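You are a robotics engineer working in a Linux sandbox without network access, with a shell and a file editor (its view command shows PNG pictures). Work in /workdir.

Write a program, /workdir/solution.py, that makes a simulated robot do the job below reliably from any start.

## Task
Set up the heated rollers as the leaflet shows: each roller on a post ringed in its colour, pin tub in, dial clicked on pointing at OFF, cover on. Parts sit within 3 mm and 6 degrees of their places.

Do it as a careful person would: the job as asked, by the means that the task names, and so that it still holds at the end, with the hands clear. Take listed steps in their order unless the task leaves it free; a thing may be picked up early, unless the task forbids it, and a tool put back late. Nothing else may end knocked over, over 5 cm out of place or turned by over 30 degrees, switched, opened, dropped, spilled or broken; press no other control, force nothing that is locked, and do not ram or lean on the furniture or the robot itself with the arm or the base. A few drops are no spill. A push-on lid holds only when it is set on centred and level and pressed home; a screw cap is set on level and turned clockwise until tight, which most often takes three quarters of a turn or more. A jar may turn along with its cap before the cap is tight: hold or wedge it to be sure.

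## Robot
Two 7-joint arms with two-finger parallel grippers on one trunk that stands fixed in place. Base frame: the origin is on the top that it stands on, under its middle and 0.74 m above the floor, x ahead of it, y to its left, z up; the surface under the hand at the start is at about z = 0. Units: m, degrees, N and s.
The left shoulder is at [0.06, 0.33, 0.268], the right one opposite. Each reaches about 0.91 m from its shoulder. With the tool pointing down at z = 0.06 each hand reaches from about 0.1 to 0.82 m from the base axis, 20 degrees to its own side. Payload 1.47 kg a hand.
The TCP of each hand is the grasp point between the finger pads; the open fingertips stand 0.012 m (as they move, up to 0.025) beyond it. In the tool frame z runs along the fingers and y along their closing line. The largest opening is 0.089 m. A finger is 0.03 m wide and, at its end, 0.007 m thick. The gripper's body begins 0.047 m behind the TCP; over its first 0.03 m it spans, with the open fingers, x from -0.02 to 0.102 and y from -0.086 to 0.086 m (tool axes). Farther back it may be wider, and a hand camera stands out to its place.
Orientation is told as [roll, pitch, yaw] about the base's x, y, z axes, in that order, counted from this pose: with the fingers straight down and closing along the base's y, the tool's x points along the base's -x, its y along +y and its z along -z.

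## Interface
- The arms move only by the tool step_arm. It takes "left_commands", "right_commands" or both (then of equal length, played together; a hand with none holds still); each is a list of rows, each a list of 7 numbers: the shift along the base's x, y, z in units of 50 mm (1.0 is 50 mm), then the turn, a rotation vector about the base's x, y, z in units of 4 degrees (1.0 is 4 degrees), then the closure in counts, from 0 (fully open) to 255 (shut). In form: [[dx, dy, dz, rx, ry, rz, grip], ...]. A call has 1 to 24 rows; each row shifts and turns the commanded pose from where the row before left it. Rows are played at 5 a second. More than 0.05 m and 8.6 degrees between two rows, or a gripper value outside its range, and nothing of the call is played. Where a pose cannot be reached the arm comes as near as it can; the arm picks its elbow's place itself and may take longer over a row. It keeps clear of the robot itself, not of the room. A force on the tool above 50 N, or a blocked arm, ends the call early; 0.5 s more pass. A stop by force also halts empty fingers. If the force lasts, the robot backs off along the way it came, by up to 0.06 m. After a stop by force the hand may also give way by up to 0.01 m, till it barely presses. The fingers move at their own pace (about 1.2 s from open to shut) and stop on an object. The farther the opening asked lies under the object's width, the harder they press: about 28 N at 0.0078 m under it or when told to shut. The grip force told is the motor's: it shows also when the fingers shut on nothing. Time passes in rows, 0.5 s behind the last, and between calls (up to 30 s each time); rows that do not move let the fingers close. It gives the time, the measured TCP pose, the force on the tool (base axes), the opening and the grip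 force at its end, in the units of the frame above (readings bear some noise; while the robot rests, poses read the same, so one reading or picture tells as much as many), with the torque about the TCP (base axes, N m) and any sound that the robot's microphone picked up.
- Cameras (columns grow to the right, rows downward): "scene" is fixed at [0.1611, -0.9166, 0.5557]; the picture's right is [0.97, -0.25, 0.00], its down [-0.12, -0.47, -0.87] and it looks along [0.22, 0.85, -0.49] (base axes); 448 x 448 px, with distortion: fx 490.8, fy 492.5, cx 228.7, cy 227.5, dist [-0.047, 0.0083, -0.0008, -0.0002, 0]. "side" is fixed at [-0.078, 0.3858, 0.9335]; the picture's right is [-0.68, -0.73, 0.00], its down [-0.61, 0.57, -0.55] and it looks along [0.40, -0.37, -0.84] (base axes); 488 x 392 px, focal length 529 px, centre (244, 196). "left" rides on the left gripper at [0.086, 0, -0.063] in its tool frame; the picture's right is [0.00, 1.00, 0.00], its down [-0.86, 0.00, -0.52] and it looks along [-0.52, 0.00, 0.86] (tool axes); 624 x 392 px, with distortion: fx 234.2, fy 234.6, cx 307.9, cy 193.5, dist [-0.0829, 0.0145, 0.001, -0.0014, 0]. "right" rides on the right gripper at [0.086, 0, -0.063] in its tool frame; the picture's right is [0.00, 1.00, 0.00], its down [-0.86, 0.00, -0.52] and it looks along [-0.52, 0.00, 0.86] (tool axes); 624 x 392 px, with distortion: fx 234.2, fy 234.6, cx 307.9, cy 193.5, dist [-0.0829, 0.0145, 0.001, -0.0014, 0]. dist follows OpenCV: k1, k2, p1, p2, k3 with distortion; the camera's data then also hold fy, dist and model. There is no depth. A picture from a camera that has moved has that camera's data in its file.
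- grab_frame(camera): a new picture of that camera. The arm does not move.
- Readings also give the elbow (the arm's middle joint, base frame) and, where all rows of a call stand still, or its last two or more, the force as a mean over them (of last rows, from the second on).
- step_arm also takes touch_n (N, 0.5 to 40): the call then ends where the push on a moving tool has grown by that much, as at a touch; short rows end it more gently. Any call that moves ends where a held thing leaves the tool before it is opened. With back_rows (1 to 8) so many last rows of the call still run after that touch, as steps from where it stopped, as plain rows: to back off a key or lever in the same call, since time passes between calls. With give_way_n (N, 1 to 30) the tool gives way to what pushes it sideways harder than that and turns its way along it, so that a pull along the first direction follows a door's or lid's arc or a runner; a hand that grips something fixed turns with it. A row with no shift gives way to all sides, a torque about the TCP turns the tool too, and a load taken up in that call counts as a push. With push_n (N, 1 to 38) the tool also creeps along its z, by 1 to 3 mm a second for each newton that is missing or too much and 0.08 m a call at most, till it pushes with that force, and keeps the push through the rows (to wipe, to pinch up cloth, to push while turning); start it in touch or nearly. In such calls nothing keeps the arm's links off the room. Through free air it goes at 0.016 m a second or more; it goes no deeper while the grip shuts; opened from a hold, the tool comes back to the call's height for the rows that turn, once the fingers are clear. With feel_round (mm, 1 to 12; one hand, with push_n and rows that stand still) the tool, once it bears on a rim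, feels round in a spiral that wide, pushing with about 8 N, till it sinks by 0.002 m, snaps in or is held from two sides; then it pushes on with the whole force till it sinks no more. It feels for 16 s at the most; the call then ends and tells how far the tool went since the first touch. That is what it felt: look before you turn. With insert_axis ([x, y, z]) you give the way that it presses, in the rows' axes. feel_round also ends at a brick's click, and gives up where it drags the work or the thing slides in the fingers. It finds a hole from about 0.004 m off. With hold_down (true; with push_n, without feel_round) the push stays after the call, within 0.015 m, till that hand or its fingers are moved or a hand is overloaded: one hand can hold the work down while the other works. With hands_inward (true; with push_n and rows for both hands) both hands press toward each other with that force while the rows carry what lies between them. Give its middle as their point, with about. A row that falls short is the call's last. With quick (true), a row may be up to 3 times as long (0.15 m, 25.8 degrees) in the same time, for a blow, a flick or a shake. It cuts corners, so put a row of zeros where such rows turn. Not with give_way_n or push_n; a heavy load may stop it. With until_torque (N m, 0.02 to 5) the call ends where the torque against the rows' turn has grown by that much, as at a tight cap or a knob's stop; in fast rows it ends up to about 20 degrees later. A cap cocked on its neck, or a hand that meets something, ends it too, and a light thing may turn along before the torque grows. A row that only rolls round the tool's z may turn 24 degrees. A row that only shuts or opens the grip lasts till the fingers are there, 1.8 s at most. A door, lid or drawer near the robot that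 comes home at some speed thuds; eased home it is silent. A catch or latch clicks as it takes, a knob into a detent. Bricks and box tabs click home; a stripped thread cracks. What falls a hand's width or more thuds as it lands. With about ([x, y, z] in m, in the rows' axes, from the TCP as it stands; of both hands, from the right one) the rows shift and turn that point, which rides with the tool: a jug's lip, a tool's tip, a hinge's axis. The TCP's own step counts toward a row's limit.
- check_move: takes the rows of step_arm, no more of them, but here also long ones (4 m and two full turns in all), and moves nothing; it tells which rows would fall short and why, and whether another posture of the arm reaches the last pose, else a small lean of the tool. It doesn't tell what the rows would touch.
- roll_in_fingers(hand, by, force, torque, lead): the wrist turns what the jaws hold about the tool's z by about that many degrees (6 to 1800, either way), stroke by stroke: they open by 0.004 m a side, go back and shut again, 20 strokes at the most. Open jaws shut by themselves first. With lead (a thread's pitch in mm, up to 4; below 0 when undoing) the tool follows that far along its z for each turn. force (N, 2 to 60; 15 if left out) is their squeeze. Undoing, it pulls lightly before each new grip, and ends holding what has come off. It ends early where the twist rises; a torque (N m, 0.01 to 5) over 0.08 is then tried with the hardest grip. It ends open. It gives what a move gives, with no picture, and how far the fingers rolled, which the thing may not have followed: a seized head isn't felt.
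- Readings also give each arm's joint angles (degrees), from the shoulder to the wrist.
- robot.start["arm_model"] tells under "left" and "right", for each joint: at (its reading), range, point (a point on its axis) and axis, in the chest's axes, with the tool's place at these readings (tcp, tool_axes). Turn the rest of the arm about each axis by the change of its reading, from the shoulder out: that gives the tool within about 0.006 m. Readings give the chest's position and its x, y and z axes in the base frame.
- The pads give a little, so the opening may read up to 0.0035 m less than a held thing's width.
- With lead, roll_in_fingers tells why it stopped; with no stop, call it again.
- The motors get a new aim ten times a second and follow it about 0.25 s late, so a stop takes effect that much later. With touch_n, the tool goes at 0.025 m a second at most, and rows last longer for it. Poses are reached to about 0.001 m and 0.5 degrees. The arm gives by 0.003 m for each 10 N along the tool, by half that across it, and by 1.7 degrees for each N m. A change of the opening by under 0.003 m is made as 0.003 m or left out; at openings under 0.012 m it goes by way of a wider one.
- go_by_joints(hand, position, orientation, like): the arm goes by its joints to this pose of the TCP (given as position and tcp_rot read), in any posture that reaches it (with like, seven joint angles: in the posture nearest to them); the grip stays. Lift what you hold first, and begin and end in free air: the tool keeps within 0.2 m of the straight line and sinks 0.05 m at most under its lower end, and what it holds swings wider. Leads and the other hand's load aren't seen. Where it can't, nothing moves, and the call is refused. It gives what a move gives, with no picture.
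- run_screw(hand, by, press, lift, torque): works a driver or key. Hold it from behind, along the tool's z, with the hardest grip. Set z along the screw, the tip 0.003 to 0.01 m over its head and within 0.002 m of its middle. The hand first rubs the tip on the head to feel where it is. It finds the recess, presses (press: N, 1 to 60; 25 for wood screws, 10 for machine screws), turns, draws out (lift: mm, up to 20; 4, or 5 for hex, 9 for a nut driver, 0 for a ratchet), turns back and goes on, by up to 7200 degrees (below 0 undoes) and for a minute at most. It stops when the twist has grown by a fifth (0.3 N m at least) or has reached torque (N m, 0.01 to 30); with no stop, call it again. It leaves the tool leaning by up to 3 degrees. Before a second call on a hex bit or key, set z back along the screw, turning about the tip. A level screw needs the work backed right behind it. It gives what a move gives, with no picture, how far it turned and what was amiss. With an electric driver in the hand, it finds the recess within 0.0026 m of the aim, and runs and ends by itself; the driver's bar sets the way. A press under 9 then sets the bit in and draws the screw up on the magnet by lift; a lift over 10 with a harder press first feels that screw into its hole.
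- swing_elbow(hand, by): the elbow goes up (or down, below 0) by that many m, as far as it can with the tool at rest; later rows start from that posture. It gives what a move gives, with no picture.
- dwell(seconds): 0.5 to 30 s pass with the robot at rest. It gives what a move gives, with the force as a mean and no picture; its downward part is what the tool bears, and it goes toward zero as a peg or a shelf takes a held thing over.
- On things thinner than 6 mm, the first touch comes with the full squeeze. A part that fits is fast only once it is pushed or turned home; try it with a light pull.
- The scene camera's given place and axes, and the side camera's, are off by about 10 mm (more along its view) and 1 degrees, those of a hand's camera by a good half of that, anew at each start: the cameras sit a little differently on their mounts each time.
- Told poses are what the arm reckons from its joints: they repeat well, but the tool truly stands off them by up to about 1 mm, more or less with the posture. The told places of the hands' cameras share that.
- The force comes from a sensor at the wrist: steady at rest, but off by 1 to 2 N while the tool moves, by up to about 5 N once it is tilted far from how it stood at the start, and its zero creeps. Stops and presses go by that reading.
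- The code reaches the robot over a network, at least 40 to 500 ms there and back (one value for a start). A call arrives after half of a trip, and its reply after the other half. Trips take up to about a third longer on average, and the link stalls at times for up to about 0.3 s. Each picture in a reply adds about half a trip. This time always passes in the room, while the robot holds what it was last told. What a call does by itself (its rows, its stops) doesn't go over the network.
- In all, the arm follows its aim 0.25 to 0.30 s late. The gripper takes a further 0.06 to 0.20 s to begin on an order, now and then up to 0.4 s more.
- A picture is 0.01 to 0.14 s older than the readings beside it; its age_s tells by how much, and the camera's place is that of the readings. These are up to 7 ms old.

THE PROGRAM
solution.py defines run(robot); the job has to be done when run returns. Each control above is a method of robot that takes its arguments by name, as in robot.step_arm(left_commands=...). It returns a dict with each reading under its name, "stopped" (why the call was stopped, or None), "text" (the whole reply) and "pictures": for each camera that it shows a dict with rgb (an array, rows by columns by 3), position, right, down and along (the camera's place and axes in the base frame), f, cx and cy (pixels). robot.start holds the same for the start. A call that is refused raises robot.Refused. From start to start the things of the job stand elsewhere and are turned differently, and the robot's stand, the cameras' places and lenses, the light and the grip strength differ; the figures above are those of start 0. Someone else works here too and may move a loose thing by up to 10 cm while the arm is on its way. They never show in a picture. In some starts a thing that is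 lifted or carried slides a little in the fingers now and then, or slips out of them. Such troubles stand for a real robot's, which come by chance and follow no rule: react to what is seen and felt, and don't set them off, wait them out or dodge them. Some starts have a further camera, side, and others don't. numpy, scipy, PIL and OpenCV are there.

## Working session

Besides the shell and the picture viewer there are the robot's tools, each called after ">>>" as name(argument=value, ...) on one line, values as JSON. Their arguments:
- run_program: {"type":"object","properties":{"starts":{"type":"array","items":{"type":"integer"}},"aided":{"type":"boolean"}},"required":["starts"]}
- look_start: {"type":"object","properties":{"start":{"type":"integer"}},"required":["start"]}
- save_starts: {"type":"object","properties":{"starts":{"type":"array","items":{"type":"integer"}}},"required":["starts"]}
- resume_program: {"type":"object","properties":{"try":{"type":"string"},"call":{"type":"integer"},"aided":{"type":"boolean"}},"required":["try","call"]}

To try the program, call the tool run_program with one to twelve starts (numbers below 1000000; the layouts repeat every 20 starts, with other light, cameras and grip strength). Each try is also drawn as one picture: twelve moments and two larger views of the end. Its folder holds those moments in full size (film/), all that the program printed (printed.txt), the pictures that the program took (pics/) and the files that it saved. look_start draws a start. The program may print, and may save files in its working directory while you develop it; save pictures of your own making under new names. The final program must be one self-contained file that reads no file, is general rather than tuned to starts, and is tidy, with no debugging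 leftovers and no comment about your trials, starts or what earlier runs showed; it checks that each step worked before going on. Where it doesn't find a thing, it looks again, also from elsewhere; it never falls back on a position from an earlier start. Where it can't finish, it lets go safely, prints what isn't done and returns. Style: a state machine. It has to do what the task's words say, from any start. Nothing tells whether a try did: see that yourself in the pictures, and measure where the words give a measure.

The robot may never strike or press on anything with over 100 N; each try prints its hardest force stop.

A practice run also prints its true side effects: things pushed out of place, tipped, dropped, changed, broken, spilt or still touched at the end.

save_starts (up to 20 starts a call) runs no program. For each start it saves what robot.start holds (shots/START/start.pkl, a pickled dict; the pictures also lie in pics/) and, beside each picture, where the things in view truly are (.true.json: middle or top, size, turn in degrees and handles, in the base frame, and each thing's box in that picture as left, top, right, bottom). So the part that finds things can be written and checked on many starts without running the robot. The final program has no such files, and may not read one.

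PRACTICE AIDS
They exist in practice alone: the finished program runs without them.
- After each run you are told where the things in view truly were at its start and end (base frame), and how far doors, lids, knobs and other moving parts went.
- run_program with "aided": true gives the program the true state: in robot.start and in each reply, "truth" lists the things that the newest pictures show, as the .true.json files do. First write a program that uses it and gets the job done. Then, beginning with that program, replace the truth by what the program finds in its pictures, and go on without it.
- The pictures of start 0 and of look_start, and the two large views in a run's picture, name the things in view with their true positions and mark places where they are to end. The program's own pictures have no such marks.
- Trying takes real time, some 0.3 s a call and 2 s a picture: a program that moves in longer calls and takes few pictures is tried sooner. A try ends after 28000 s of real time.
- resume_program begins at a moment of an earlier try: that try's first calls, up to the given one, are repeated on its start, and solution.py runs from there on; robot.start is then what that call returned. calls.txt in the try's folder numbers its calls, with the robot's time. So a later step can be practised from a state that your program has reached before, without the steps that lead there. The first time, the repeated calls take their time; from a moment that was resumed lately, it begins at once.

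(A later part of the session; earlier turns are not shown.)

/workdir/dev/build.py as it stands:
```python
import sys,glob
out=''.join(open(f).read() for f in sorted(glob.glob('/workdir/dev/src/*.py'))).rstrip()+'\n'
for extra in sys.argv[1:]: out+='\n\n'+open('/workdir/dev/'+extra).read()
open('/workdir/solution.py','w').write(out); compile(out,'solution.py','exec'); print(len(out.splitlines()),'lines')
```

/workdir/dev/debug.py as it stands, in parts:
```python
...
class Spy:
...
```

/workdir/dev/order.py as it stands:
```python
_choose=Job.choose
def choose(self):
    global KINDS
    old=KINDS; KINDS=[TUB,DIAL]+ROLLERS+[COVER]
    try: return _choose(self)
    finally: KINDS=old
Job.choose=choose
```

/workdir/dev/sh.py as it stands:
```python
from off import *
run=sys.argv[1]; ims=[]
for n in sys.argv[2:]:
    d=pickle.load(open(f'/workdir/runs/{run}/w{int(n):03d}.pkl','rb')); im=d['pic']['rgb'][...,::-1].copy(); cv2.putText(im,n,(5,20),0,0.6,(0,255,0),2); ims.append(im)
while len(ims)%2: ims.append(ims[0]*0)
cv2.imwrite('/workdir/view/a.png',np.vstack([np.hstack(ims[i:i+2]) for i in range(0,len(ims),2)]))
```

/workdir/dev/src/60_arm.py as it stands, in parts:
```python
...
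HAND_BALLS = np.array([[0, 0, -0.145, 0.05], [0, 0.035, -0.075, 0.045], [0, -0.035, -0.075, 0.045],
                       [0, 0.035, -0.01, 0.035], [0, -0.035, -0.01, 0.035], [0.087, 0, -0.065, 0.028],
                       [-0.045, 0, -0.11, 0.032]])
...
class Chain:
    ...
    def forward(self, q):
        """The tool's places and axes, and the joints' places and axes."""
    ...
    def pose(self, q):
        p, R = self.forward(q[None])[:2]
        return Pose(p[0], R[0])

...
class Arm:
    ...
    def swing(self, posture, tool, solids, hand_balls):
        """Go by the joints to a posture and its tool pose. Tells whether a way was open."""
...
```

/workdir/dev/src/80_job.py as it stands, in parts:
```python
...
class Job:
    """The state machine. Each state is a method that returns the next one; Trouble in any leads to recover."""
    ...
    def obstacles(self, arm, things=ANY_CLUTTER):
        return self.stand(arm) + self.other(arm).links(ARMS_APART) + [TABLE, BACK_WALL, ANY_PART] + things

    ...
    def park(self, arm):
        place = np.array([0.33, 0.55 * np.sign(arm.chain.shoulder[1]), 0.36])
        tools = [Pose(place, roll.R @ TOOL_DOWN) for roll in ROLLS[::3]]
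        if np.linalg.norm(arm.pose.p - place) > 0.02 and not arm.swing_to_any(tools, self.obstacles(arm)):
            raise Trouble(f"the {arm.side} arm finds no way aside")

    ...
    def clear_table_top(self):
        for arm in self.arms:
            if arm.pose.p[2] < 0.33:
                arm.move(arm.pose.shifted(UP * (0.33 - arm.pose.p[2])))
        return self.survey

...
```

```bash
cd /workdir/runs; for s in 17 0 13; do echo == $s; awk '/PLAN dial/{f=1} f&&/STATE align/{g=1} g{print} g&&/STATE choose/{exit}' 012_start$s/log.txt | grep -v "LOOK\|STATE" | cut -c1-420; done
```

```text
== 17
[189]   step r 2  [0.2198, -0.0951, 0.1588] [0.0, 15.0, 114.4] F [0.4, 0.1, -0.2] w 0.0333   
[190] hold firm * [20] [21] [-1.3  0.2 -0.4] [-0.  -0.2 -0. ]
[190] hold slid  [20] [21] [-1.5  0.2 -0.3] [-0.  -0.3 -0. ]
[190] mark [-0.0037  0.0054 -1.7417]
[190] heater sup 0.92 [146] [-1.2444 -1.3572 -0.1494] [-0.008   0.0111  0.039 ]
[192]   step r 5  [0.2189, -0.0974, 0.0911] [-0.1, 14.9, 115.7] F [0.6, 0.1, 0.0] w 0.0333   
[193] hold firm * [20] [21] [-0.2  0.1 -0.1] [-0.  -0.1 -0. ]
[193] hold slid  [20] [21] [-0.2  0.1  0. ] [-0.  -0.4 -0. ]
[193] mark [-0.0005  0.0013 -0.213 ]
[193] heater sup 0.98 [93] [-0.1946  0.552  -0.2586] [-0.0074  0.0165  0.1031]
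[194]   step r 1  [0.2197, -0.0968, 0.088] [-0.2, 15.4, 116.2] F [0.5, 0.2, 0.0] w 0.0333   
[197]   step r 10 {'touch_n': 12} [0.2196, -0.0966, 0.0747] [-0.2, 15.4, 116.2] F [0.4, 0.0, 1.4] w 0.0326   
[198]   step r 2 {'touch_n': 8} [0.2199, -0.0965, 0.0742] [0.3, 15.0, 116.3] F [0.2, 0.0, 1.3] w 0.0326  stopped in row 2 (right hand): the force on the tool changed by as much as was asked; the commanded pose now lies on the row's line, as far along as the tool got {'stopped in row 2 (right hand)': "the force on the tool changed by as much as was asked; the commanded pose now lies on the row's line, as far along as 
[198] height 0.0011152290505824919
[202]   step r 14 {'touch_n': 25} [0.2194, -0.0959, 0.0703] [0.2, 15.4, 116.7] F [1.2, 3.1, -5.3] w 0.0326  stopped in row 13 (right hand): the force on the tool changed by as much as was asked; the commanded pose now lies on the row's line, as far along as the tool got {'heard': 'snap', 'stopped in row 13 (right hand)': "the force on the tool changed by as much as was asked; the commanded pose now lies on the row's 
[202] height -0.002784770949417509 clock: 202.3
left_position: [0.33, 0.5498, 0.3597]
left_tcp_rot: [0.1, -0.1, -0.2]
left_contact_force: [-0.3, -0.3, 0.2]
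left_wrist_torque: [0.05, -0.04, 0.0]
left_gripper_width: 0.0575
left_grasp_force: 0.0
left_joint angles: [-39.0, -24.9, -0.1, 119.4, 0.0, 85.4, 140.7]
left_elbow: [0.0009, 0.282, 0.5559]
right_position: [0.2194, -0.0959, 0.0703]
right_tcp_rot: [0.2, 15.4, 116.7]
right_contact_force: [1.2, 3.1, -5.3]
right_wrist_torque: [0.01, 0.15, 0.04]
right_gripper_width: 0.0326
right_grasp_force: 28.3
right_joint angles: [61.2, -11.5, 1.9, 157.8, -17.0, 44.5, 139.7]
right_elbow: [0.055, -0.335, 0.5659]
right joints allow a turn about the tool's z of: [40.0, -350.0]
chest position: [-0.0001, -0.0, 0.268]
chest axes: [[1.0, 0.0, 0.0], [0.0, 1.0, 0.0], [0.0, 0.0, 1.0]]
heard: snap
stopped in row 13 (right hand): the force on the tool changed by as much as was asked; the commanded pose now lies on the row's line, as far along as the tool got
[204]   step r 1  [0.2195, -0.0958, 0.0702] [0.3, 15.4, 116.8] F [0.5, 0.3, 0.2] w 0.0435   
[206]   step r 5  [0.2193, -0.0967, 0.1224] [-0.3, 15.3, 116.2] F [0.7, 0.1, -0.6] w 0.0439   
[207]   step r 2  [0.2195, -0.0969, 0.1809] [-0.3, 15.2, 116.2] F [0.3, 0.0, 0.1] w 0.0439   
[208] seated? dial sup 1.00 [34] True [ 0.2363 -0.1231 -0.7967] [-0.0037  0.1305 -1.1163]
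== 0
[195]   step r 2  [0.1464, -0.1085, 0.156] [0.0, 0.0, -54.7] F [0.2, 0.1, -0.1] w 0.0339   
[196] hold firm * [19] [21] [1.1 0.1 0.3] [-0. -0. -0.]
[196] hold slid  [19] [21] [1.7 0.1 0. ] [-0.  -0.5 -0. ]
[196] mark [-0.0003  0.0002  0.421 ]
[196] heater sup 0.81 [299] [0.2962 0.6058 0.6503] [ 0.0424 -0.0601  0.0007]
[198]   step r 5  [0.1463, -0.109, 0.0887] [0.1, 0.1, -55.1] F [0.4, 0.0, 0.1] w 0.0339   
[199] hold firm * [19] [21] [ 0.3  0.1 -0.1] [-0.  -0.1  0. ]
[199] hold slid  [19] [21] [ 0.9  0.1 -0.6] [-0.  -0.2  0. ]
[199] mark [-0.0002 -0.0001  0.1024]
[199] heater sup 0.80 [148] [-0.2914 -0.0111  0.1407] [ 0.0035 -0.0089  0.0148]
[200]   step r 1  [0.1464, -0.109, 0.0857] [0.1, 0.1, -55.1] F [0.3, 0.2, -0.1] w 0.0339   
[202]   step r 10 {'touch_n': 12} [0.1465, -0.1085, 0.0802] [0.1, 0.1, -55.1] F [-0.5, 0.1, 0.7] w 0.0339  stopped in row 8 (right hand): the force on the tool changed by as much as was asked; the commanded pose now lies on the row's line, as far along as the tool got {'stopped in row 8 (right hand)': "the force on the tool changed by as much as was asked; the commanded pose now lies on the row's line, as far along a
[202] height 0.009164016639578693
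[208]   step r 22 {'touch_n': 25} [0.1458, -0.1083, 0.0673] [0.1, 0.1, -55.1] F [-0.7, -0.7, 2.9] w 0.0339  stopped in row 22 (right hand): the force on the tool changed by as much as was asked; the commanded pose now lies on the row's line, as far along as the tool got {'stopped in row 22 (right hand)': "the force on the tool changed by as much as was asked; the commanded pose now lies on the row's line, as far alon
[208] height -0.003735983360421302 clock: 208.4
left_position: [0.3296, 0.5502, 0.3602]
left_tcp_rot: [-0.1, 0.1, 134.8]
left_contact_force: [0.5, 0.1, -0.1]
left_wrist_torque: [-0.01, 0.06, 0.0]
left_gripper_width: 0.089
left_grasp_force: 0.1
left_joint angles: [-37.0, -24.9, -1.7, 119.3, -0.6, 85.5, -83.7]
left_elbow: [-0.0019, 0.2859, 0.5561]
right_position: [0.1458, -0.1083, 0.0673]
right_tcp_rot: [0.1, 0.1, -55.1]
right_contact_force: [-0.7, -0.7, 2.9]
right_wrist_torque: [-0.05, 0.04, 0.0]
right_gripper_width: 0.0339
right_grasp_force: 28.5
right_joint angles: [111.5, -42.7, -54.9, 171.2, -48.2, 48.0, -23.0]
right_elbow: [0.1649, -0.4791, 0.5039]
right joints allow a turn about the tool's z of: [250.0, -170.0]
chest position: [-0.0001, 0.0, 0.268]
chest axes: [[1.0, 0.0, 0.0], [0.0, 1.0, 0.0], [0.0, 0.0, 1.0]]
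stopped in row 22 (right hand): the force on the tool changed by as much as was asked; the commanded pose now lies on the row's line, as far along as the tool got
[210]   step r 1  [0.1467, -0.1092, 0.0672] [0.1, 0.1, -55.1] F [0.2, 0.4, 0.0] w 0.0442   
[211]   step r 5  [0.1464, -0.1093, 0.1173] [0.2, 0.2, -55.1] F [0.3, 0.4, 0.1] w 0.0442   
[213]   step r 3  [0.1464, -0.1095, 0.1775] [0.2, 0.2, -55.1] F [0.3, 0.3, -0.2] w 0.0442   
[214] seated? dial sup 0.97 [34] True [ 0.1048 -0.2618  0.2432] [0.0469 0.1475 2.1701]
== 13
[474]   step r 2  [0.4065, -0.1099, 0.1566] [0.1, 0.0, 3.7] F [0.4, 0.0, 0.0] w 0.0333   
[474] hold firm  [12] [19] [-0.5 -0.1 -0.4] [ 0.  -0.2  0. ]
[474] hold slid * [15] [19] [ 0.1 -0.2 -1.2] [ 0.  -0.6  0. ]
[474] mark [ 0.0053  0.001  -0.5122]
[474] heater sup 0.98 [119] [ 0.5251 -1.4269 -0.0243] [-0.005  -0.0127 -0.0575]
[476]   step r 5  [0.4069, -0.1106, 0.0872] [-0.2, 0.5, 3.7] F [0.1, 0.2, -0.4] w 0.0333   
[477] hold firm * [13] [18] [-0.2 -0.1 -0.1] [ 0. -0. -0.]
[477] hold slid  [13] [18] [-0.5 -0.1  0.3] [ 0.  -1.6  0. ]
[477] mark [ 0.0006 -0.0009 -0.2333]
[477] heater sup 0.93 [89] [0.1242 0.0417 0.0578] [-0.0081 -0.0134 -0.0492]
[479]   step r 1  [0.4076, -0.1118, 0.0838] [-0.2, 0.5, 4.2] F [0.2, 0.6, 0.2] w 0.0333   
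[481]   step r 10 {'touch_n': 12} [0.4067, -0.111, 0.0779] [0.3, 0.6, 4.2] F [0.2, 0.6, 0.0] w 0.0333  stopped in row 9 (right hand): the force on the tool changed by as much as was asked; the commanded pose now lies on the row's line, as far along as the tool got {'stopped in row 9 (right hand)': "the force on the tool changed by as much as was asked; the commanded pose now lies on the row's line, as far along as th
[481] height 0.008892943881162227
[487]   step r 22 {'touch_n': 25} [0.4062, -0.1107, 0.0693] [0.1, 0.4, 4.3] F [-0.1, 1.0, 0.3] w 0.0333  stopped in row 19 (right hand): the force on the tool changed by as much as was asked; the commanded pose now lies on the row's line, as far along as the tool got {'heard': 'snap', 'stopped in row 19 (right hand)': "the force on the tool changed by as much as was asked; the commanded pose now lies on the row's lin
[487] height 0.00029294388116223036 clock: 486.8
left_position: [0.3303, 0.5501, 0.3602]
left_tcp_rot: [0.0, -0.1, 135.0]
left_contact_force: [0.3, 0.0, 0.1]
left_wrist_torque: [0.02, 0.04, -0.02]
left_gripper_width: 0.0577
left_grasp_force: 0.1
left_joint angles: [-36.7, -24.8, -1.9, 119.2, -0.9, 85.6, -83.3]
left_elbow: [-0.001, 0.286, 0.5559]
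right_position: [0.4062, -0.1107, 0.0693]
right_tcp_rot: [0.1, 0.4, 4.3]
right_contact_force: [-0.1, 1.0, 0.3]
right_wrist_torque: [-0.17, -0.06, 0.03]
right_gripper_width: 0.0333
right_grasp_force: 27.7
right_joint angles: [31.2, 5.0, 1.0, 140.6, 0.3, 34.7, -152.3]
right_elbow: [0.1259, -0.289, 0.555]
right joints allow a turn about the tool's z of: [330.0, -20.0]
chest position: [0.0001, -0.0, 0.268]
chest axes: [[1.0, 0.0, 0.0], [0.0, 1.0, 0.0], [0.0, 0.0, 1.0]]
heard: snap
stopped in row 19 (right hand): the force on the tool changed by as much as was asked; the commanded pose now lies on the row's line, as far along as the tool got
[488]   step r 1  [0.4066, -0.1119, 0.0694] [0.0, 0.9, 4.3] F [-0.1, 0.2, 0.3] w 0.044   
[490]   step r 5  [0.4062, -0.1113, 0.1195] [0.0, 0.9, 4.3] F [0.2, 0.6, -0.2] w 0.044   
[491]   step r 2  [0.4062, -0.1118, 0.1786] [0.0, 0.8, 4.3] F [0.0, 0.0, 0.3] w 0.044   
[492] seated? dial sup 1.00 [34] True [-0.2886 -0.2257 -0.1065] [-0.0059  0.098   1.406 ]
```

View /workdir/runs/012_start17/film.png

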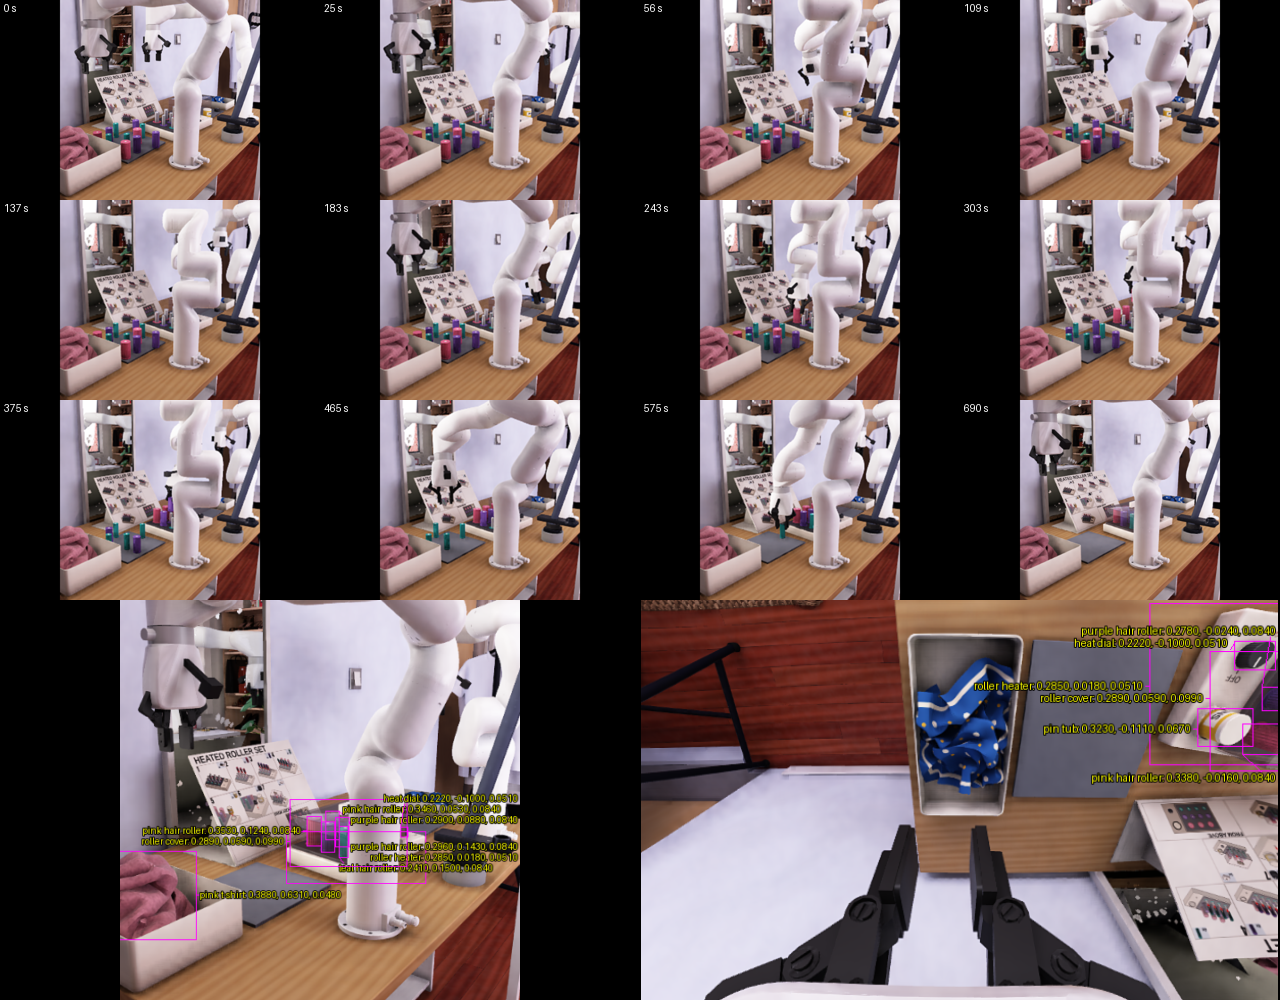

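```bash
cd /workdir/runs; grep -ho "'heard': '[^']*'" 012*/log.txt | sort | uniq -c; echo == 13; awk '/PLAN pin/{f=1} f{print} /PLAN dial/{exit}' 012_start13/log.txt | grep -v "LOOK\|FOUND\|seated\|\] heater \[" | sed 's/\([0-9]\.[0-9][0-9][0-9]\)[0-9]*/\1/g' | grep -v "go_b\|step" | cut -c1-250 | head -50; echo == 0; grep -n "TROUBLE\|seated? pin\|seated? cov" 012_start0/log.txt | cut -c1-200
```

```text
      2 'heard': 'snap'
== 13
[85] PLAN pin tub [ 0.234 -0.363  0.007] tilt 0 right phi 0 cost 2.3 seat
[85] STATE approach s004
[128] refit sup 0.89 [61] [ 0.023 -0.390  0.082] [ 0.003 -0.004  0.000] ev 1.8
[128] STATE grasp s005
[137] STATE carry s006
[144] SHUN
[150] SHUN
[156] SHUN
[162] SHUN
[168] SHUN
[174] SHUN
[180] SHUN
[186] SHUN
[186] TROUBLE there is no way to carry the pin tub
[186] STATE recover s007
[188] STATE put_back s008
[188] STATE carry s009
[194] SHUN
[201] SHUN
[207] SHUN
[213] SHUN
[219] SHUN
[225] SHUN
[231] SHUN
[237] SHUN
[237] TROUBLE there is no way to carry the pin tub
[237] STATE recover s010
[238] STATE put_back s011
[238] STATE carry s012
[244] SHUN
[250] SHUN
[256] SHUN
[262] SHUN
[268] SHUN
[274] SHUN
[280] SHUN
[286] SHUN
[286] TROUBLE there is no way to carry the pin tub
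[286] STATE recover s013
[288] STATE put_back s014
[288] STATE carry s015
[294] SHUN
[300] STATE set_aside s016
[304] hold firm * [34] [38] [-0.6 -0.3 -0.6] [ 0.  -0.3  0. ]
[304] hold slid  [36] [38] [-0.3 -0.3 -0.9] [ 0.1 -0.5  0. ]
[309] STATE release s017
[313] STATE survey s018
[378] STATE choose s019
[378] PLAN pin tub [ 0.449 -0.210 -0.    ] tilt 0 left phi 0 cost 0.3 seat
[378] STATE approach s020
== 0
44:[81] seated? pink roller sup 0.15 [48 47 47 48 47 17 45 47 47 47 47 47 48 47 10 11 45 12] False [-2.0364 -0.3554 -1.7692] [ -1.031    2.8841 -32.7678]
45:[81] seated? pink roller sup 0.17 [48 48 47 48 36 47 47 47 48 47 47 48 54 48  7 11 15 12] False [-2.071  -0.0431 -1.6431] [  0.3178   2.4035 -87.1958]
46:[81] seated? pink roller sup 0.18 [47 48 46 46 48 45 44 47 46 45 46 48 48 47  0  0  0 11] False [-0.9035  2.1101 -4.9328] [   1.0828    3.5325 -106.1651]
94:[148] seated? pin tub sup 0.41 [61] False [-0.5813  0.9361 -0.3555] [ -0.2937   0.4539 169.8667]
107:[171] seated? pink roller sup 0.30 [58 59 11 60 58] False [-3.3405 -0.3912 -1.8749] [ -1.1414   2.6909 -25.1367]
108:[171] seated? pink roller sup 0.17 [48 47 47 48 49] False [-1.9927  1.1272 -1.2927] [ -0.0049   2.4569 -70.7017]
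109:[171] seated? pink roller sup 0.24 [47 48 37 48 55] False [ 3.2977  0.4348 -1.9605] [   0.8868    0.6804 -174.1771]
118:[171] seated? pin tub sup 0.53 [41 61 63 63 62] True [-1.1719 -0.6045  0.1256] [ -0.1486   2.6514 113.9137]
220:[258] seated? pink roller sup 0.82 [60] True [-0.2617  3.1166  0.1799] [   1.2726    2.7462 -123.7137]
257:[295] seated? pink roller sup 0.67 [60] True [2.2778 2.9555 0.8173] [   2.6749    2.8759 -161.4136]
294:[330] seated? pink roller sup 0.78 [60] True [0.6852 3.1845 0.7173] [   1.4273    3.0893 -128.1823]
461:[507] seated? pink roller sup 0.79 [59 41 18 60 60] True [-3.5359  0.6896  0.2459] [ -1.1743   2.7966 -38.5702]
462:[507] seated? pink roller sup 0.79 [59 51 38 36 60] True [-2.7023  1.76    0.6494] [ -0.2764   2.7612 -74.5328]
463:[507] seated? pink roller sup 0.70 [59 44 60 60 30] True [0.0591 3.7547 0.4317] [   1.0017    2.8404 -125.6073]
472:[507] seated? pin tub sup 0.54 [64 62 60 63 62] True [-0.4992 -1.4882 -0.2015] [ -0.8693   2.9682 135.7844]
636:[667] seated? pink roller sup 0.77 [60 39  0 60 60] True [-3.644   0.4019  0.3778] [ -1.4364   2.8999 -33.0995]
637:[667] seated? pink roller sup 0.77 [58 43 26 36 60] True [-1.9407  3.0169  1.0464] [   0.4555    3.4866 -101.1804]
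638:[667] seated? pink roller sup 0.72 [59 44 60 60 29] True [-0.404   3.5844  0.688 ] [   0.5602    2.7616 -113.4399]
647:[667] seated? pin tub sup 0.55 [64 62 60 63 62] True [-0.5192 -1.3048  0.0228] [ -0.7564   2.4259 136.0397]
649:[667] TROUBLE something does not sit right on the heater
681:[726] seated? pink roller sup 0.73 [60 39  0 60 60  0  3 45 44  0 27 46 60] True [-1.3708 -2.298  -0.299 ] [-2.4562  1.8058 20.8258]
682:[726] seated? pink roller sup 0.67 [60 44 25 36 60  0  0 18 24  1 60 49 60] True [-0.5627 -1.4369 -0.0886] [-1.1571  0.3477 37.027 ]
683:[726] seated? pink roller sup 0.68 [60 45 60 60 28  0  0  2  4 49 59 60 60] True [-1.3518  2.1981 -0.0654] [ -0.1479   2.3513 -85.3494]
692:[726] seated? pin tub sup 0.50 [64 62 60 63 62  0  0  0  0 64 31 63 62] True [-0.7733 -1.2652  0.4454] [ -0.5652   2.2842 128.902 ]
731:[769] seated? cover sup 0.93 [60] True [ 0.5144  0.6941 -0.6154] [-0.0168 -0.2239 -0.0265]
745:[791] seated? pin tub sup 0.40 [63 62 63  5 62] False [ 0.3066 -0.0967  0.8233] [   1.3292   -0.8864 -153.8498]
747:[791] seated? cover sup 0.84 [60 42 60 60 53] True [ 0.0261  1.4239 -0.2882] [-0.1234  0.4042 -0.1863]
748:[791] TROUBLE something does not sit right on the heater
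781:[848] seated? cover sup 0.81 [60 43 60 60 53 15 47 52 60 60  0 42 60] True [-0.3412  1.3097 -0.6028] [-0.3425  0.7302  0.073 ]
784:[848] TROUBLE no pin tub is to be seen
817:[920] seated? cover sup 0.76 [53 27 32 60 59 60  0 60 33 60  0 60 60] True [ 0.3556 -0.6869 -0.1458] [-0.8229  0.3948  0.3721]
820:[920] TROUBLE no pin tub is to be seen
853:[988] seated? cover sup 0.84 [58 60 60 60 25 60 60  0 34  0 60  0  0] True [-0.071   1.1454 -0.3341] [-0.0009  0.4034  0.0237]
856:[988] TROUBLE no pin tub is to be seen
889:[1059] seated? cover sup 0.79 [45 50 55 60 35 60 60  0 38 60 60  9 47] True [ 1.4281  0.2437 -0.0433] [-0.5057 -0.1704  0.6936]
892:[1059] TROUBLE no pin tub is to be seen
925:[1132] seated? cover sup 0.78 [60 60 60 53 45 60 60 60 60 33 60 60 60] True [ 0.2114  0.6689 -0.2954] [-0.075   0.4862  0.0333]
928:[1132] TROUBLE no pin tub is to be seen
961:[1198] seated? cover sup 0.70 [48 56 46 59 26 25  0 60  0  0 60 60  0] True [-0.9365  1.9962 -0.4127] [1.0765 0.9833 0.051 ]
964:[1198] TROUBLE no pin tub is to be seen
997:[1265] seated? cover sup 0.78 [46 60 60 26 60 60 60 60 14  0 60 60  0] True [ 0.7357  0.9664 -1.078 ] [0.2353 0.0858 0.0644]
1037:[1314] seated? pin tub sup 0.39 [62] True [-0.7376  0.1882 -0.9695] [ 0.5012  0.6379 31.8575]
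1050:[1337] seated? pin tub sup 0.47 [51 63 63 62 61] True [ 0.813  -0.3786 -0.5151] [   0.7672   -0.2401 -106.6874]
1052:[1337] seated? cover sup 0.79 [60 60 60 52 60] True [ 0.8904  0.1267 -0.6312] [-0.1081  0.0893  0.5331]
```

```bash
cd /workdir/runs; awk '/PLAN pin/{f=1} f{print} /SHUN/{n++} n==2{exit}' 012_start13/log.txt | sed 's/\([0-9]\.[0-9][0-9][0-9]\)[0-9]*/\1/g' | grep "go_b\|REFU\|check" | cut -c1-250; grep -n "LOOK" 012_start0/log.txt | awk -F'[][]' '$2>770 && $2<795' | cut -c1-60; grep -c . 012_start0/log.txt; grep "LOOK" 012_start0/log.txt | awk -F'[][]' '$2>150 && $2<172' | cut -c1-60
```

```text
[118]   go_b l 0  [0.330, 0.549, 0.359] [0.0, 0.2, 135.0] F [0.1, 0.1, 0.1] w 0.088 [-37, -25, -2, 119, -1, 86, -83]  {'like_off': 2.6}
[122]   go_b r 0  [0.534, -0.463, 0.488] [-65.1, 16.6, 110.6] F [0.2, -0.7, 0.0] w 0.058 [-6, -30, -14, 129, 54, 32, 2]  {'like_off': 0.4}
[125]   go_b r 0  [0.234, -0.363, 0.204] [0.0, -0.2, 38.4] F [-0.5, 0.3, -0.2] w 0.058 [50, -39, -37, 148, 156, -67, -9]  {'like_off': 1.4}
[140]   go_b r 0  [0.537, -0.302, 0.339] [-46.8, -40.8, 63.2] F [-0.3, -0.4, -0.8] w 0.047 [45, -24, -23, 138, 102, -22, 39]  {'like_off': 1.7}
[140] REFUSED go_by_joints {'hand': 'right', 'position': [0.528, -0.020, 0.356], 'orientation': [-35.027, -42.680, 99.109], 'like': [45.117, -11.654, -11.960, 128.644, 50.601, 18.454, 84.851]} it found no way there; nothing moved
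[140] REFUSED go_by_joints {'hand': 'right', 'position': [0.528, -0.020, 0.355], 'orientation': [-34.644, -42.794, 98.757], 'like': [44.272, -11.438, -11.300, 128.536, 51.098, 18.753, 84.641]} it found no way there; nothing moved
[140] REFUSED go_by_joints {'hand': 'right', 'position': [0.492, -0.000, 0.432], 'orientation': [-51.819, -31.882, 130.246], 'like': [44.736, -18.050, -11.300, 124.85, 51.1, 29.05, 61.870]} it found no way there; nothing moved
[140] REFUSED go_by_joints {'hand': 'right', 'position': [0.489, 0.002, 0.432], 'orientation': [-57.372, -13.218, 144.937], 'like': [45.200, -18.050, -11.300, 124.85, 51.1, 29.05, 39.1]} it found no way there; nothing moved
[140] REFUSED go_by_joints {'hand': 'right', 'position': [0.494, -0.004, 0.432], 'orientation': [-38.063, -48.189, 108.751], 'like': [44.272, -18.050, -11.300, 124.85, 51.1, 29.05, 84.641]} it found no way there; nothing moved
[140] REFUSED go_by_joints {'hand': 'right', 'position': [0.489, 0.002, 0.432], 'orientation': [-57.372, -13.218, 144.937], 'like': [45.200, -18.050, -11.300, 124.85, 51.1, 29.05, 39.1]} it found no way there; nothing moved
[142]   go_b r 0  [0.547, -0.063, 0.514] [-70.1, -45.1, 98.8] F [0.2, -0.2, -0.9] w 0.047 [45, -12, 0, 111, 104, -22, 38]  {'like_off': 1.6}
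[142] REFUSED go_by_joints {'hand': 'right', 'position': [0.401, -0.008, 0.205], 'orientation': [-0.003, 0.005, 93.147], 'like': [43.344, 1.223, -0.000, 119.373, -0.002, 59.407, 130.183]} it found no way there; nothing moved
[142] REFUSED go_by_joints {'hand': 'right', 'position': [0.401, -0.008, 0.205], 'orientation': [-0.003, 0.005, 93.147], 'like': [43.344, 1.223, -0.000, 119.373, -0.002, 59.407, 130.183]} it found no way there; nothing moved
[142] REFUSED go_by_joints {'hand': 'right', 'position': [0.445, 0.111, 0.509], 'orientation': [-60.214, -27.129, 145.331], 'like': [44.886, -11.950, -0.1, 111.65, 51.9, 28.999, 60.670]} it found no way there; nothing moved
[142] REFUSED go_by_joints {'hand': 'right', 'position': [0.441, 0.115, 0.509], 'orientation': [-63.572, -6.620, 157.193], 'like': [45.4, -11.950, -0.1, 111.65, 51.9, 28.999, 37.5]} it found no way there; nothing moved
[142] REFUSED go_by_joints {'hand': 'right', 'position': [0.449, 0.108, 0.509], 'orientation': [-50.202, -46.314, 128.378], 'like': [44.372, -11.950, -0.1, 111.65, 51.9, 28.999, 83.841]} it found no way there; nothing moved
[142] REFUSED go_by_joints {'hand': 'right', 'position': [0.441, 0.115, 0.509], 'orientation': [-63.572, -6.620, 157.193], 'like': [45.4, -11.950, -0.1, 111.65, 51.9, 28.999, 37.5]} it found no way there; nothing moved
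[144]   go_b r 0  [0.545, -0.063, 0.508] [-69.5, -44.7, 98.5] F [0.0, 0.1, -0.8] w 0.047 [45, -12, 0, 112, 103, -22, 38]  {'like_off': 0.5}
[144] REFUSED go_by_joints {'hand': 'right', 'position': [0.401, -0.008, 0.205], 'orientation': [-0.003, 0.005, 93.147], 'like': [43.344, 1.223, -0.000, 119.373, -0.002, 59.407, 130.183]} it found no way there; nothing moved
[144] REFUSED go_by_joints {'hand': 'right', 'position': [0.401, -0.008, 0.205], 'orientation': [-0.002, 0.005, 108.147], 'like': [43.342, 1.224, -0.000, 119.372, -0.002, 59.407, 115.181]} it found no way there; nothing moved
[144] REFUSED go_by_joints {'hand': 'right', 'position': [0.445, 0.110, 0.505], 'orientation': [-60.526, -24.039, 146.975], 'like': [44.660, -12.05, 0.1, 112.149, 51.7, 28.999, 57.295]} it found no way there; nothing moved
[144] REFUSED go_by_joints {'hand': 'right', 'position': [0.441, 0.113, 0.505], 'orientation': [-63.082, -6.994, 156.842], 'like': [45.1, -12.05, 0.1, 112.149, 51.7, 28.999, 38.0]} it found no way there; nothing moved
[144] REFUSED go_by_joints {'hand': 'right', 'position': [0.448, 0.107, 0.505], 'orientation': [-53.882, -40.331, 134.221], 'like': [44.221, -12.05, 0.1, 112.149, 51.7, 28.999, 76.590]} it found no way there; nothing moved
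[144] REFUSED go_by_joints {'hand': 'right', 'position': [0.441, 0.113, 0.505], 'orientation': [-63.082, -6.994, 156.842], 'like': [45.1, -12.05, 0.1, 112.149, 51.7, 28.999, 38.0]} it found no way there; nothing moved
[146]   go_b r 0  [0.547, -0.065, 0.510] [-69.6, -44.7, 98.6] F [0.1, 0.6, -0.4] w 0.047 [46, -12, -1, 112, 105, -22, 36]  {'like_off': 1.7}
[146] REFUSED go_by_joints {'hand': 'right', 'position': [0.401, -0.008, 0.205], 'orientation': [-0.002, 0.005, 108.147], 'like': [43.342, 1.224, -0.000, 119.372, -0.002, 59.407, 115.181]} it found no way there; nothing moved
[146] REFUSED go_by_joints {'hand': 'right', 'position': [0.401, -0.008, 0.205], 'orientation': [-0.002, 0.005, 108.147], 'like': [43.342, 1.224, -0.000, 119.372, -0.002, 59.407, 115.181]} it found no way there; nothing moved
[146] REFUSED go_by_joints {'hand': 'right', 'position': [0.445, 0.110, 0.507], 'orientation': [-61.147, -23.617, 147.707], 'like': [44.960, -12.000, -0.3, 111.850, 52.35, 29.15, 56.020]} it found no way there; nothing moved
[146] REFUSED go_by_joints {'hand': 'right', 'position': [0.441, 0.114, 0.507], 'orientation': [-63.598, -6.105, 157.671], 'like': [45.5, -12.000, -0.3, 111.850, 52.35, 29.15, 36.3]} it found no way there; nothing moved
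[146] REFUSED go_by_joints {'hand': 'right', 'position': [0.449, 0.107, 0.507], 'orientation': [-54.516, -40.385, 134.824], 'like': [44.421, -12.000, -0.3, 111.850, 52.35, 29.15, 75.740]} it found no way there; nothing moved
[146] REFUSED go_by_joints {'hand': 'right', 'position': [0.441, 0.114, 0.507], 'orientation': [-63.598, -6.105, 157.671], 'like': [45.5, -12.000, -0.3, 111.850, 52.35, 29.15, 36.3]} it found no way there; nothing moved
[148]   go_b r 0  [0.545, -0.060, 0.507] [-69.6, -44.2, 99.1] F [-0.1, -0.1, -1.2] w 0.047 [45, -12, 1, 113, 103, -22, 38]  {'like_off': 2.1}
[148] REFUSED go_by_joints {'hand': 'right', 'position': [0.401, -0.008, 0.205], 'orientation': [-0.002, 0.005, 108.147], 'like': [43.342, 1.224, -0.000, 119.372, -0.002, 59.407, 115.181]} it found no way there; nothing moved
[148] REFUSED go_by_joints {'hand': 'right', 'position': [0.401, -0.008, 0.205], 'orientation': [-0.002, 0.005, 108.147], 'like': [43.342, 1.224, -0.000, 119.372, -0.002, 59.407, 115.181]} it found no way there; nothing moved
[148] REFUSED go_by_joints {'hand': 'right', 'position': [0.443, 0.111, 0.502], 'orientation': [-60.048, -23.946, 146.925], 'like': [44.510, -12.100, 0.35, 112.4, 51.3, 29.15, 57.595]} it found no way there; nothing moved
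[148] REFUSED go_by_joints {'hand': 'right', 'position': [0.440, 0.113, 0.502], 'orientation': [-62.626, -7.062, 156.836], 'like': [44.9, -12.100, 0.35, 112.4, 51.3, 29.15, 38.4]} it found no way there; nothing moved
[148] REFUSED go_by_joints {'hand': 'right', 'position': [0.446, 0.108, 0.502], 'orientation': [-53.399, -40.066, 134.150], 'like': [44.121, -12.100, 0.35, 112.4, 51.3, 29.15, 76.790]} it found no way there; nothing moved
[148] REFUSED go_by_joints {'hand': 'right', 'position': [0.440, 0.113, 0.502], 'orientation': [-62.626, -7.062, 156.836], 'like': [44.9, -12.100, 0.35, 112.4, 51.3, 29.15, 38.4]} it found no way there; nothing moved
[150]   go_b r 0  [0.549, -0.065, 0.513] [-70.3, -44.8, 99.1] F [-0.2, 0.2, -0.6] w 0.047 [44, -12, 0, 112, 103, -21, 38]  {'like_off': 0.4}
[150] REFUSED go_by_joints {'hand': 'right', 'position': [0.401, -0.008, 0.205], 'orientation': [-0.002, 0.005, 108.147], 'like': [43.342, 1.224, -0.000, 119.372, -0.002, 59.407, 115.181]} it found no way there; nothing moved
735:[772] LOOK 105 right look
737:[780] LOOK 106 right look
739:[782] LOOK 107 right look
741:[786] LOOK 108 right look
743:[791] LOOK 109 right look
1056
[152] LOOK 23 right look
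[160] LOOK 24 right look
[163] LOOK 25 right look
[167] LOOK 26 right look
[171] LOOK 27 right look
```

```bash
cd /workdir/runs; awk -F'[][]' '$2>=286 && $2<=300' 012_start13/log.txt | sed 's/\([0-9]\.[0-9]\)[0-9][0-9][0-9][0-9]*/\1/g' | grep "go_b\|REFU\|check" | cut -c1-200 | tail -12; echo; cat 012*/log.txt | grep go_b | grep -v REFU | awk '{print}' | grep -E "\[[-0-9]+, [-0-9]+, [-0-9]+, [-0-9]+, [-0-9]+, -[0-9]+, [-0-9]+\]" | grep -v "^\[[12][0-9][0-9]\].* 0.047 " | cut -c1-150 | head -20
```

```text
[292]   go_b r 0  [0.5, -0.0, 0.5] [-71.5, -46.4, 100.9] F [0.1, 0.4, -0.2] w 0.0 [41, -12, 0, 112, 100, -16, 41]  {'like_off': 0.4}
[292] REFUSED go_by_joints {'hand': 'right', 'position': [0.4, -0.2, 0.2], 'orientation': [0.0, 0.0, 30.0], 'like': [17.1, -10.2, -0.0, 131.8, 0.0, 58.4, 167.0]} it found no way there; nothing moved
[292] REFUSED go_by_joints {'hand': 'right', 'position': [0.4, -0.2, 0.2], 'orientation': [0.0, 0.0, 30.0], 'like': [17.1, -10.2, -0.0, 131.8, 0.0, 58.4, 167.0]} it found no way there; nothing moved
[292] REFUSED go_by_joints {'hand': 'right', 'position': [0.4, -0.1, 0.3], 'orientation': [-0.0, 0.0, 104.9], 'like': [28.9, -12.0, 0.0, 112.0, 0.0, 80.0, 103.8]} it found no way there; nothing moved
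[292] REFUSED go_by_joints {'hand': 'right', 'position': [0.4, 0.0, 0.4], 'orientation': [-60.8, -9.0, 153.3], 'like': [40.7, -12.1, 0.15, 112.1, 50.2, 31.8, 40.7]} it found no way there; nothing move
[292] REFUSED go_by_joints {'hand': 'right', 'position': [0.4, -0.2, 0.3], 'orientation': [-0.0, -0.0, 30.0], 'like': [17.1, -12.0, 0.0, 112.0, 0.0, 80.0, 167.0]} it found no way there; nothing moved
[292] REFUSED go_by_joints {'hand': 'right', 'position': [0.4, 0.0, 0.4], 'orientation': [-60.8, -9.0, 153.3], 'like': [40.7, -12.1, 0.15, 112.1, 50.2, 31.8, 40.7]} it found no way there; nothing move
[294]   go_b r 0  [0.5, -0.0, 0.5] [-71.6, -46.4, 101.0] F [-0.1, 0.1, -0.6] w 0.0 [42, -12, -1, 112, 102, -16, 39]  {'like_off': 1.6}
[294] REFUSED go_by_joints {'hand': 'right', 'position': [0.4, -0.2, 0.2], 'orientation': [0.0, 0.0, 30.0], 'like': [17.1, -10.2, -0.0, 131.8, 0.0, 58.4, 167.0]} it found no way there; nothing moved
[296]   go_b r 0  [0.5, -0.4, 0.4] [-45.4, -45.3, 16.6] F [-0.2, 0.1, -0.3] w 0.0 [4, -12, 0, 112, 123, -44, 37]  {'like_off': 0.2}
[298]   go_b r 0  [0.235, -0.6, 0.3] [-28.3, -23.6, -53.2] F [0.3, 0.3, -0.8] w 0.0 [-31, -12, -1, 112, 143, -73, 36]  {'like_off': 1.6}
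[300]   go_b r 0  [0.4, -0.2, 0.2] [-0.1, -0.1, 14.8] F [0.2, 0.0, -0.6] w 0.0 [-32, 36, 74, 100, 144, -72, 35]  {'like_off': 0.5}

[125]   go_b r 0  [0.2344, -0.3639, 0.2049] [0.0, -0.2, 38.4] F [-0.5, 0.3, -0.2] w 0.058 [50, -39, -37, 148, 156, -67, -9]  {'like_off': 1.4}
[140]   go_b r 0  [0.5379, -0.3029, 0.3399] [-46.8, -40.8, 63.2] F [-0.3, -0.4, -0.8] w 0.0473 [45, -24, -23, 138, 102, -22, 39]  {'like_off': 1.7}
[142]   go_b r 0  [0.5479, -0.0632, 0.5148] [-70.1, -45.1, 98.8] F [0.2, -0.2, -0.9] w 0.0473 [45, -12, 0, 111, 104, -22, 38]  {'like_off': 1.6}
[144]   go_b r 0  [0.5457, -0.0632, 0.5087] [-69.5, -44.7, 98.5] F [0.0, 0.1, -0.8] w 0.0473 [45, -12, 0, 112, 103, -22, 38]  {'like_off': 0.5}
[146]   go_b r 0  [0.5476, -0.0651, 0.5103] [-69.6, -44.7, 98.6] F [0.1, 0.6, -0.4] w 0.0473 [46, -12, -1, 112, 105, -22, 36]  {'like_off': 1.7}
[148]   go_b r 0  [0.545, -0.0606, 0.5071] [-69.6, -44.2, 99.1] F [-0.1, -0.1, -1.2] w 0.0473 [45, -12, 1, 113, 103, -22, 38]  {'like_off': 2.1}
[150]   go_b r 0  [0.5497, -0.0657, 0.513] [-70.3, -44.8, 99.1] F [-0.2, 0.2, -0.6] w 0.0473 [44, -12, 0, 112, 103, -21, 38]  {'like_off': 0.4}
[152]   go_b r 0  [0.5509, -0.0669, 0.5133] [-70.2, -44.8, 99.1] F [0.1, 0.2, -1.0] w 0.0473 [45, -12, 0, 112, 104, -21, 37]  {'like_off': 1.2}
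[154]   go_b r 0  [0.5493, -0.0633, 0.5101] [-70.2, -44.8, 99.5] F [0.1, 0.0, -1.1] w 0.0473 [44, -12, 1, 113, 101, -21, 40]  {'like_off': 2.8}
[156]   go_b r 0  [0.5539, -0.0687, 0.5166] [-70.9, -45.3, 99.5] F [-0.8, 0.1, -1.0] w 0.0473 [44, -12, 0, 112, 102, -20, 39]  {'like_off': 0.8}
[158]   go_b r 0  [0.5541, -0.069, 0.5145] [-70.8, -45.3, 99.4] F [0.2, -0.3, -0.7] w 0.0473 [43, -12, 1, 113, 101, -20, 41]  {'like_off': 1.6}
[160]   go_b r 0  [0.558, -0.0737, 0.5184] [-70.7, -45.8, 98.9] F [0.1, -0.2, -0.5] w 0.0473 [44, -12, -1, 111, 104, -20, 37]  {'like_off': 3.4}
[162]   go_b r 0  [0.5513, -0.0647, 0.5099] [-70.0, -45.3, 99.3] F [-0.1, -0.1, -0.9] w 0.0473 [44, -12, 1, 113, 102, -20, 40]  {'like_off': 2.6}
[164]   go_b r 0  [0.5558, -0.0705, 0.516] [-70.6, -45.8, 99.3] F [-0.2, 0.1, -0.7] w 0.0473 [44, -12, 0, 112, 102, -20, 39]  {'like_off': 1.0}
[166]   go_b r 0  [0.5553, -0.0694, 0.5132] [-70.6, -45.8, 99.3] F [0.0, -0.2, -0.9] w 0.0473 [42, -12, 1, 113, 100, -20, 42]  {'like_off': 2.7}
[168]   go_b r 0  [0.561, -0.077, 0.5205] [-71.3, -46.3, 98.9] F [-0.1, 0.1, -0.6] w 0.0473 [42, -12, 0, 112, 101, -20, 41]  {'like_off': 0.9}
[170]   go_b r 0  [0.5618, -0.079, 0.5176] [-71.2, -46.2, 98.8] F [-0.2, 0.4, -0.8] w 0.0473 [42, -12, 0, 113, 99, -19, 42]  {'like_off': 1.7}
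[172]   go_b r 0  [0.5653, -0.0833, 0.5233] [-71.8, -46.6, 98.8] F [-0.9, -0.2, -1.2] w 0.0473 [41, -12, 0, 112, 100, -19, 42]  {'like_off': 0.4}
[174]   go_b r 0  [0.5658, -0.085, 0.5206] [-71.5, -46.5, 98.5] F [-0.3, 0.0, -0.7] w 0.0473 [41, -12, 0, 112, 100, -19, 42]  {'like_off': 0.2}
[176]   go_b r 0  [0.5666, -0.0853, 0.5218] [-71.6, -46.5, 98.6] F [-0.2, 0.3, -0.9] w 0.0473 [42, -12, 0, 112, 100, -19, 41]  {'like_off': 1.0}
```

```bash
cd /workdir/dev; cat > probe_ref.py <<'E'
def run(robot):
    job=Job(Spy(robot)); job.clear_table_top(); R,L=job.arms
    job.park(L)
    def go(q):
        q=np.radians(q); return R.go(q,R.chain.pose(q))
    def to(q):
        q=np.radians(q); return R.swing(q,R.chain.pose(q),job.obstacles(R),HAND_BALLS)
    for a,b in (((100,-20,40),(50,30,40)),((100,-20,0),(50,30,0)),((100,-20,-60),(50,30,-60)),((100,-20,100),(50,30,100)),((100,-20,40),(100,20,40)),((100,-20,40),(90,-5,40)),((80,-20,40),(80,20,40)),((120,-20,40),(120,20,40)),((-100,-20,40),(-50,30,40)),((50,30,40),(100,-20,40))):
        A=[45,-12,0,112,*a]; B=[45,-12,0,112,*b]
        ok=to(A); print(a,b,'at start',ok,np.degrees(R.posture).round()[4:],end=' ')
        if ok: print('->',go(B),np.degrees(R.posture).round(),end='')
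        p=R.chain.forward(np.radians(np.linspace(A,B,20)))[0]; print(' sink %.3f'%(min(p[0,2],p[-1,2])-p[:,2].min()))
E
python build.py debug.py probe_ref.py; python sh.py 012_start0 105 106 107 109 24 26
```

```text
2056 lines
```

>>> run_program(starts=[13], aided=true)

```text
start 13: the program ran to its end; ended at 50 s after 24 calls; force stops 0; side effects: none; picture: runs/013_start13/film.png
truly, at the start (base frame, m): roller heater middle [0.282, -0.067, 0.051], turned 3.0 degrees; pink hair roller middle [0.392, 0.363, 0.042], turned 148.0 degrees; pink hair roller middle [0.34, 0.218, 0.042], turned -90.0 degrees; pink hair roller middle [0.238, 0.365, 0.042], turned -143.0 degrees; purple hair roller middle [0.407, 0.282, 0.042], turned 95.0 degrees; purple hair roller middle [0.451, 0.161, 0.042], turned 108.0 degrees; purple hair roller middle [0.258, 0.284, 0.042], turned -90.0 degrees; purple hair roller middle [0.151, 0.143, 0.034], turned -30.0 degrees; teal hair roller middle [0.498, 0.227, 0.012], turned 93.0 degrees; teal hair roller middle [0.315, 0.369, 0.042], turned -122.0 degrees; teal hair roller middle [0.375, 0.169, 0.042], turned -91.0 degrees; teal hair roller middle [0.317, 0.288, 0.042], turned -91.0 degrees; pin tub middle [0.236, -0.363, 0.033], turned 171.0 degrees; roller cover middle [0.399, -0.401, 0.065], turned -90.0 degrees; heat dial middle [0.272, -0.456, 0.017], turned -8.0 degrees; roller set leaflet middle [0.613, -0.084, 0.133], turned -91.0 degrees
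truly, at the end (base frame, m): roller heater middle [0.282, -0.067, 0.051], turned 3.0 degrees; pink hair roller middle [0.392, 0.363, 0.042], turned 148.0 degrees; pink hair roller middle [0.34, 0.218, 0.042], turned -90.0 degrees; pink hair roller middle [0.238, 0.365, 0.042], turned -143.0 degrees; purple hair roller middle [0.407, 0.282, 0.042], turned 95.0 degrees; purple hair roller middle [0.451, 0.161, 0.042], turned 108.0 degrees; purple hair roller middle [0.258, 0.284, 0.042], turned -90.0 degrees; purple hair roller middle [0.151, 0.143, 0.034], turned -30.0 degrees; teal hair roller middle [0.498, 0.227, 0.012], turned 93.0 degrees; teal hair roller middle [0.315, 0.369, 0.042], turned -122.0 degrees; teal hair roller middle [0.375, 0.169, 0.042], turned -91.0 degrees; teal hair roller middle [0.317, 0.288, 0.042], turned -91.0 degrees; pin tub middle [0.236, -0.363, 0.033], turned 171.0 degrees; roller cover middle [0.399, -0.401, 0.065], turned -90.0 degrees; heat dial middle [0.272, -0.456, 0.017], turned -8.0 degrees; pink t-shirt middle [0.388, 0.531, 0.048], its own corners (two of the hem, then the upper outer ends) [[0.38, 0.625, 0.008], [0.407, 0.521, 0.006], [0.259, 0.611, 0.016], [0.448, 0.6, 0.005]], the middle of its top edge [0.356, 0.42, 0.008], 12% lying open
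(100, -20, 40) (50, 30, 40) at start True [103. -20.  37.] -> True [ 40. -12.   4. 112.  51.  31.  40.] sink 0.000
(100, -20, 0) (50, 30, 0) at start True [ 99. -20.   1.] -> True [ 41. -12.   3. 112.  52.  31.  -1.] sink 0.000
(100, -20, -60) (50, 30, -60) at start True [ 98. -20. -58.] -> True [ 46. -12.  -1. 112.  50.  30. -60.] sink 0.000
(100, -20, 100) (50, 30, 100) at start True [101. -20.  99.] -> True [ 44. -12.   1. 112.  50.  30. 100.] sink 0.000
(100, -20, 40) (100, 20, 40) at start True [102. -20.  38.] -> True [ 47. -12.  -1. 112. 100.  19.  40.] sink 0.000
(100, -20, 40) (90, -5, 40) at start True [102. -20.  38.] -> True [ 43. -12.   2. 112.  89.  -5.  41.] sink 0.000
(80, -20, 40) (80, 20, 40) at start True [ 82. -19.  39.] -> True [ 44. -12.   1. 112.  80.  20.  40.] sink 0.000
(120, -20, 40) (120, 20, 40) at start True [119. -20.  41.] -> True [ 45. -12.   0. 112. 119.  20.  41.] sink 0.000
(-100, -20, 40) (-50, 30, 40) at start True [-98. -20.  38.] -> True [ 44. -12.   1. 112. -50.  29.  40.] sink 0.000
(50, 30, 40) (100, -20, 40) at start True [50. 30. 40.] -> True [ 45. -12.  -0. 112. 101. -20.  39.] sink 0.000
```

```bash
cd /workdir/dev; cat > probe_ref.py <<'E'
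def carry(job):
    R=job.arm
    def go(q):
        q=np.radians(q); return R.go(q,R.chain.pose(q))
    def tilts(A,B):
        r=R.chain.forward(np.radians(np.linspace(A,B,21)))[1]; t=np.degrees(np.arccos(-r[:,2,2])); return 'tilt %.0f %.0f max %.0f'%(t[0],t[-1],t.max())
    print(R.side,np.degrees(R.posture).round())
    for B in ([30,-12,0,112,0,80,0],[30,-12,0,112,40,50,0],[30,-12,0,112,60,20,0],[30,-12,0,112,80,5,0],[30,-12,0,112,90,-5,0],[30,-12,0,112,100,-20,0],[30,-12,0,112,110,-30,0],[30,-12,0,112,60,20,0],[30,-12,0,112,90,-5,0],[30,-12,0,112,80,5,0],[30,-12,0,112,0,80,0],
              [30,-12,0,140,0,50,0],[30,-12,0,140,0,10,0],[30,-12,0,140,0,-10,0],[30,-12,0,140,0,20,0],[30,-12,0,140,60,20,0],[30,-12,0,140,120,-20,0],[30,-12,0,140,160,-50,0],[30,-12,0,140,0,50,0],[30,-12,0,112,60,40,0],[30,-12,0,112,-60,40,0]):
        A=np.degrees(R.posture).round(); print(A[3:6],'->',B[3:6],tilts(A,B),go(B),np.degrees(R.posture).round()[2:6])
Job.carry=carry
E
python build.py debug.py order.py probe_ref.py
```

```text
2064 lines
```

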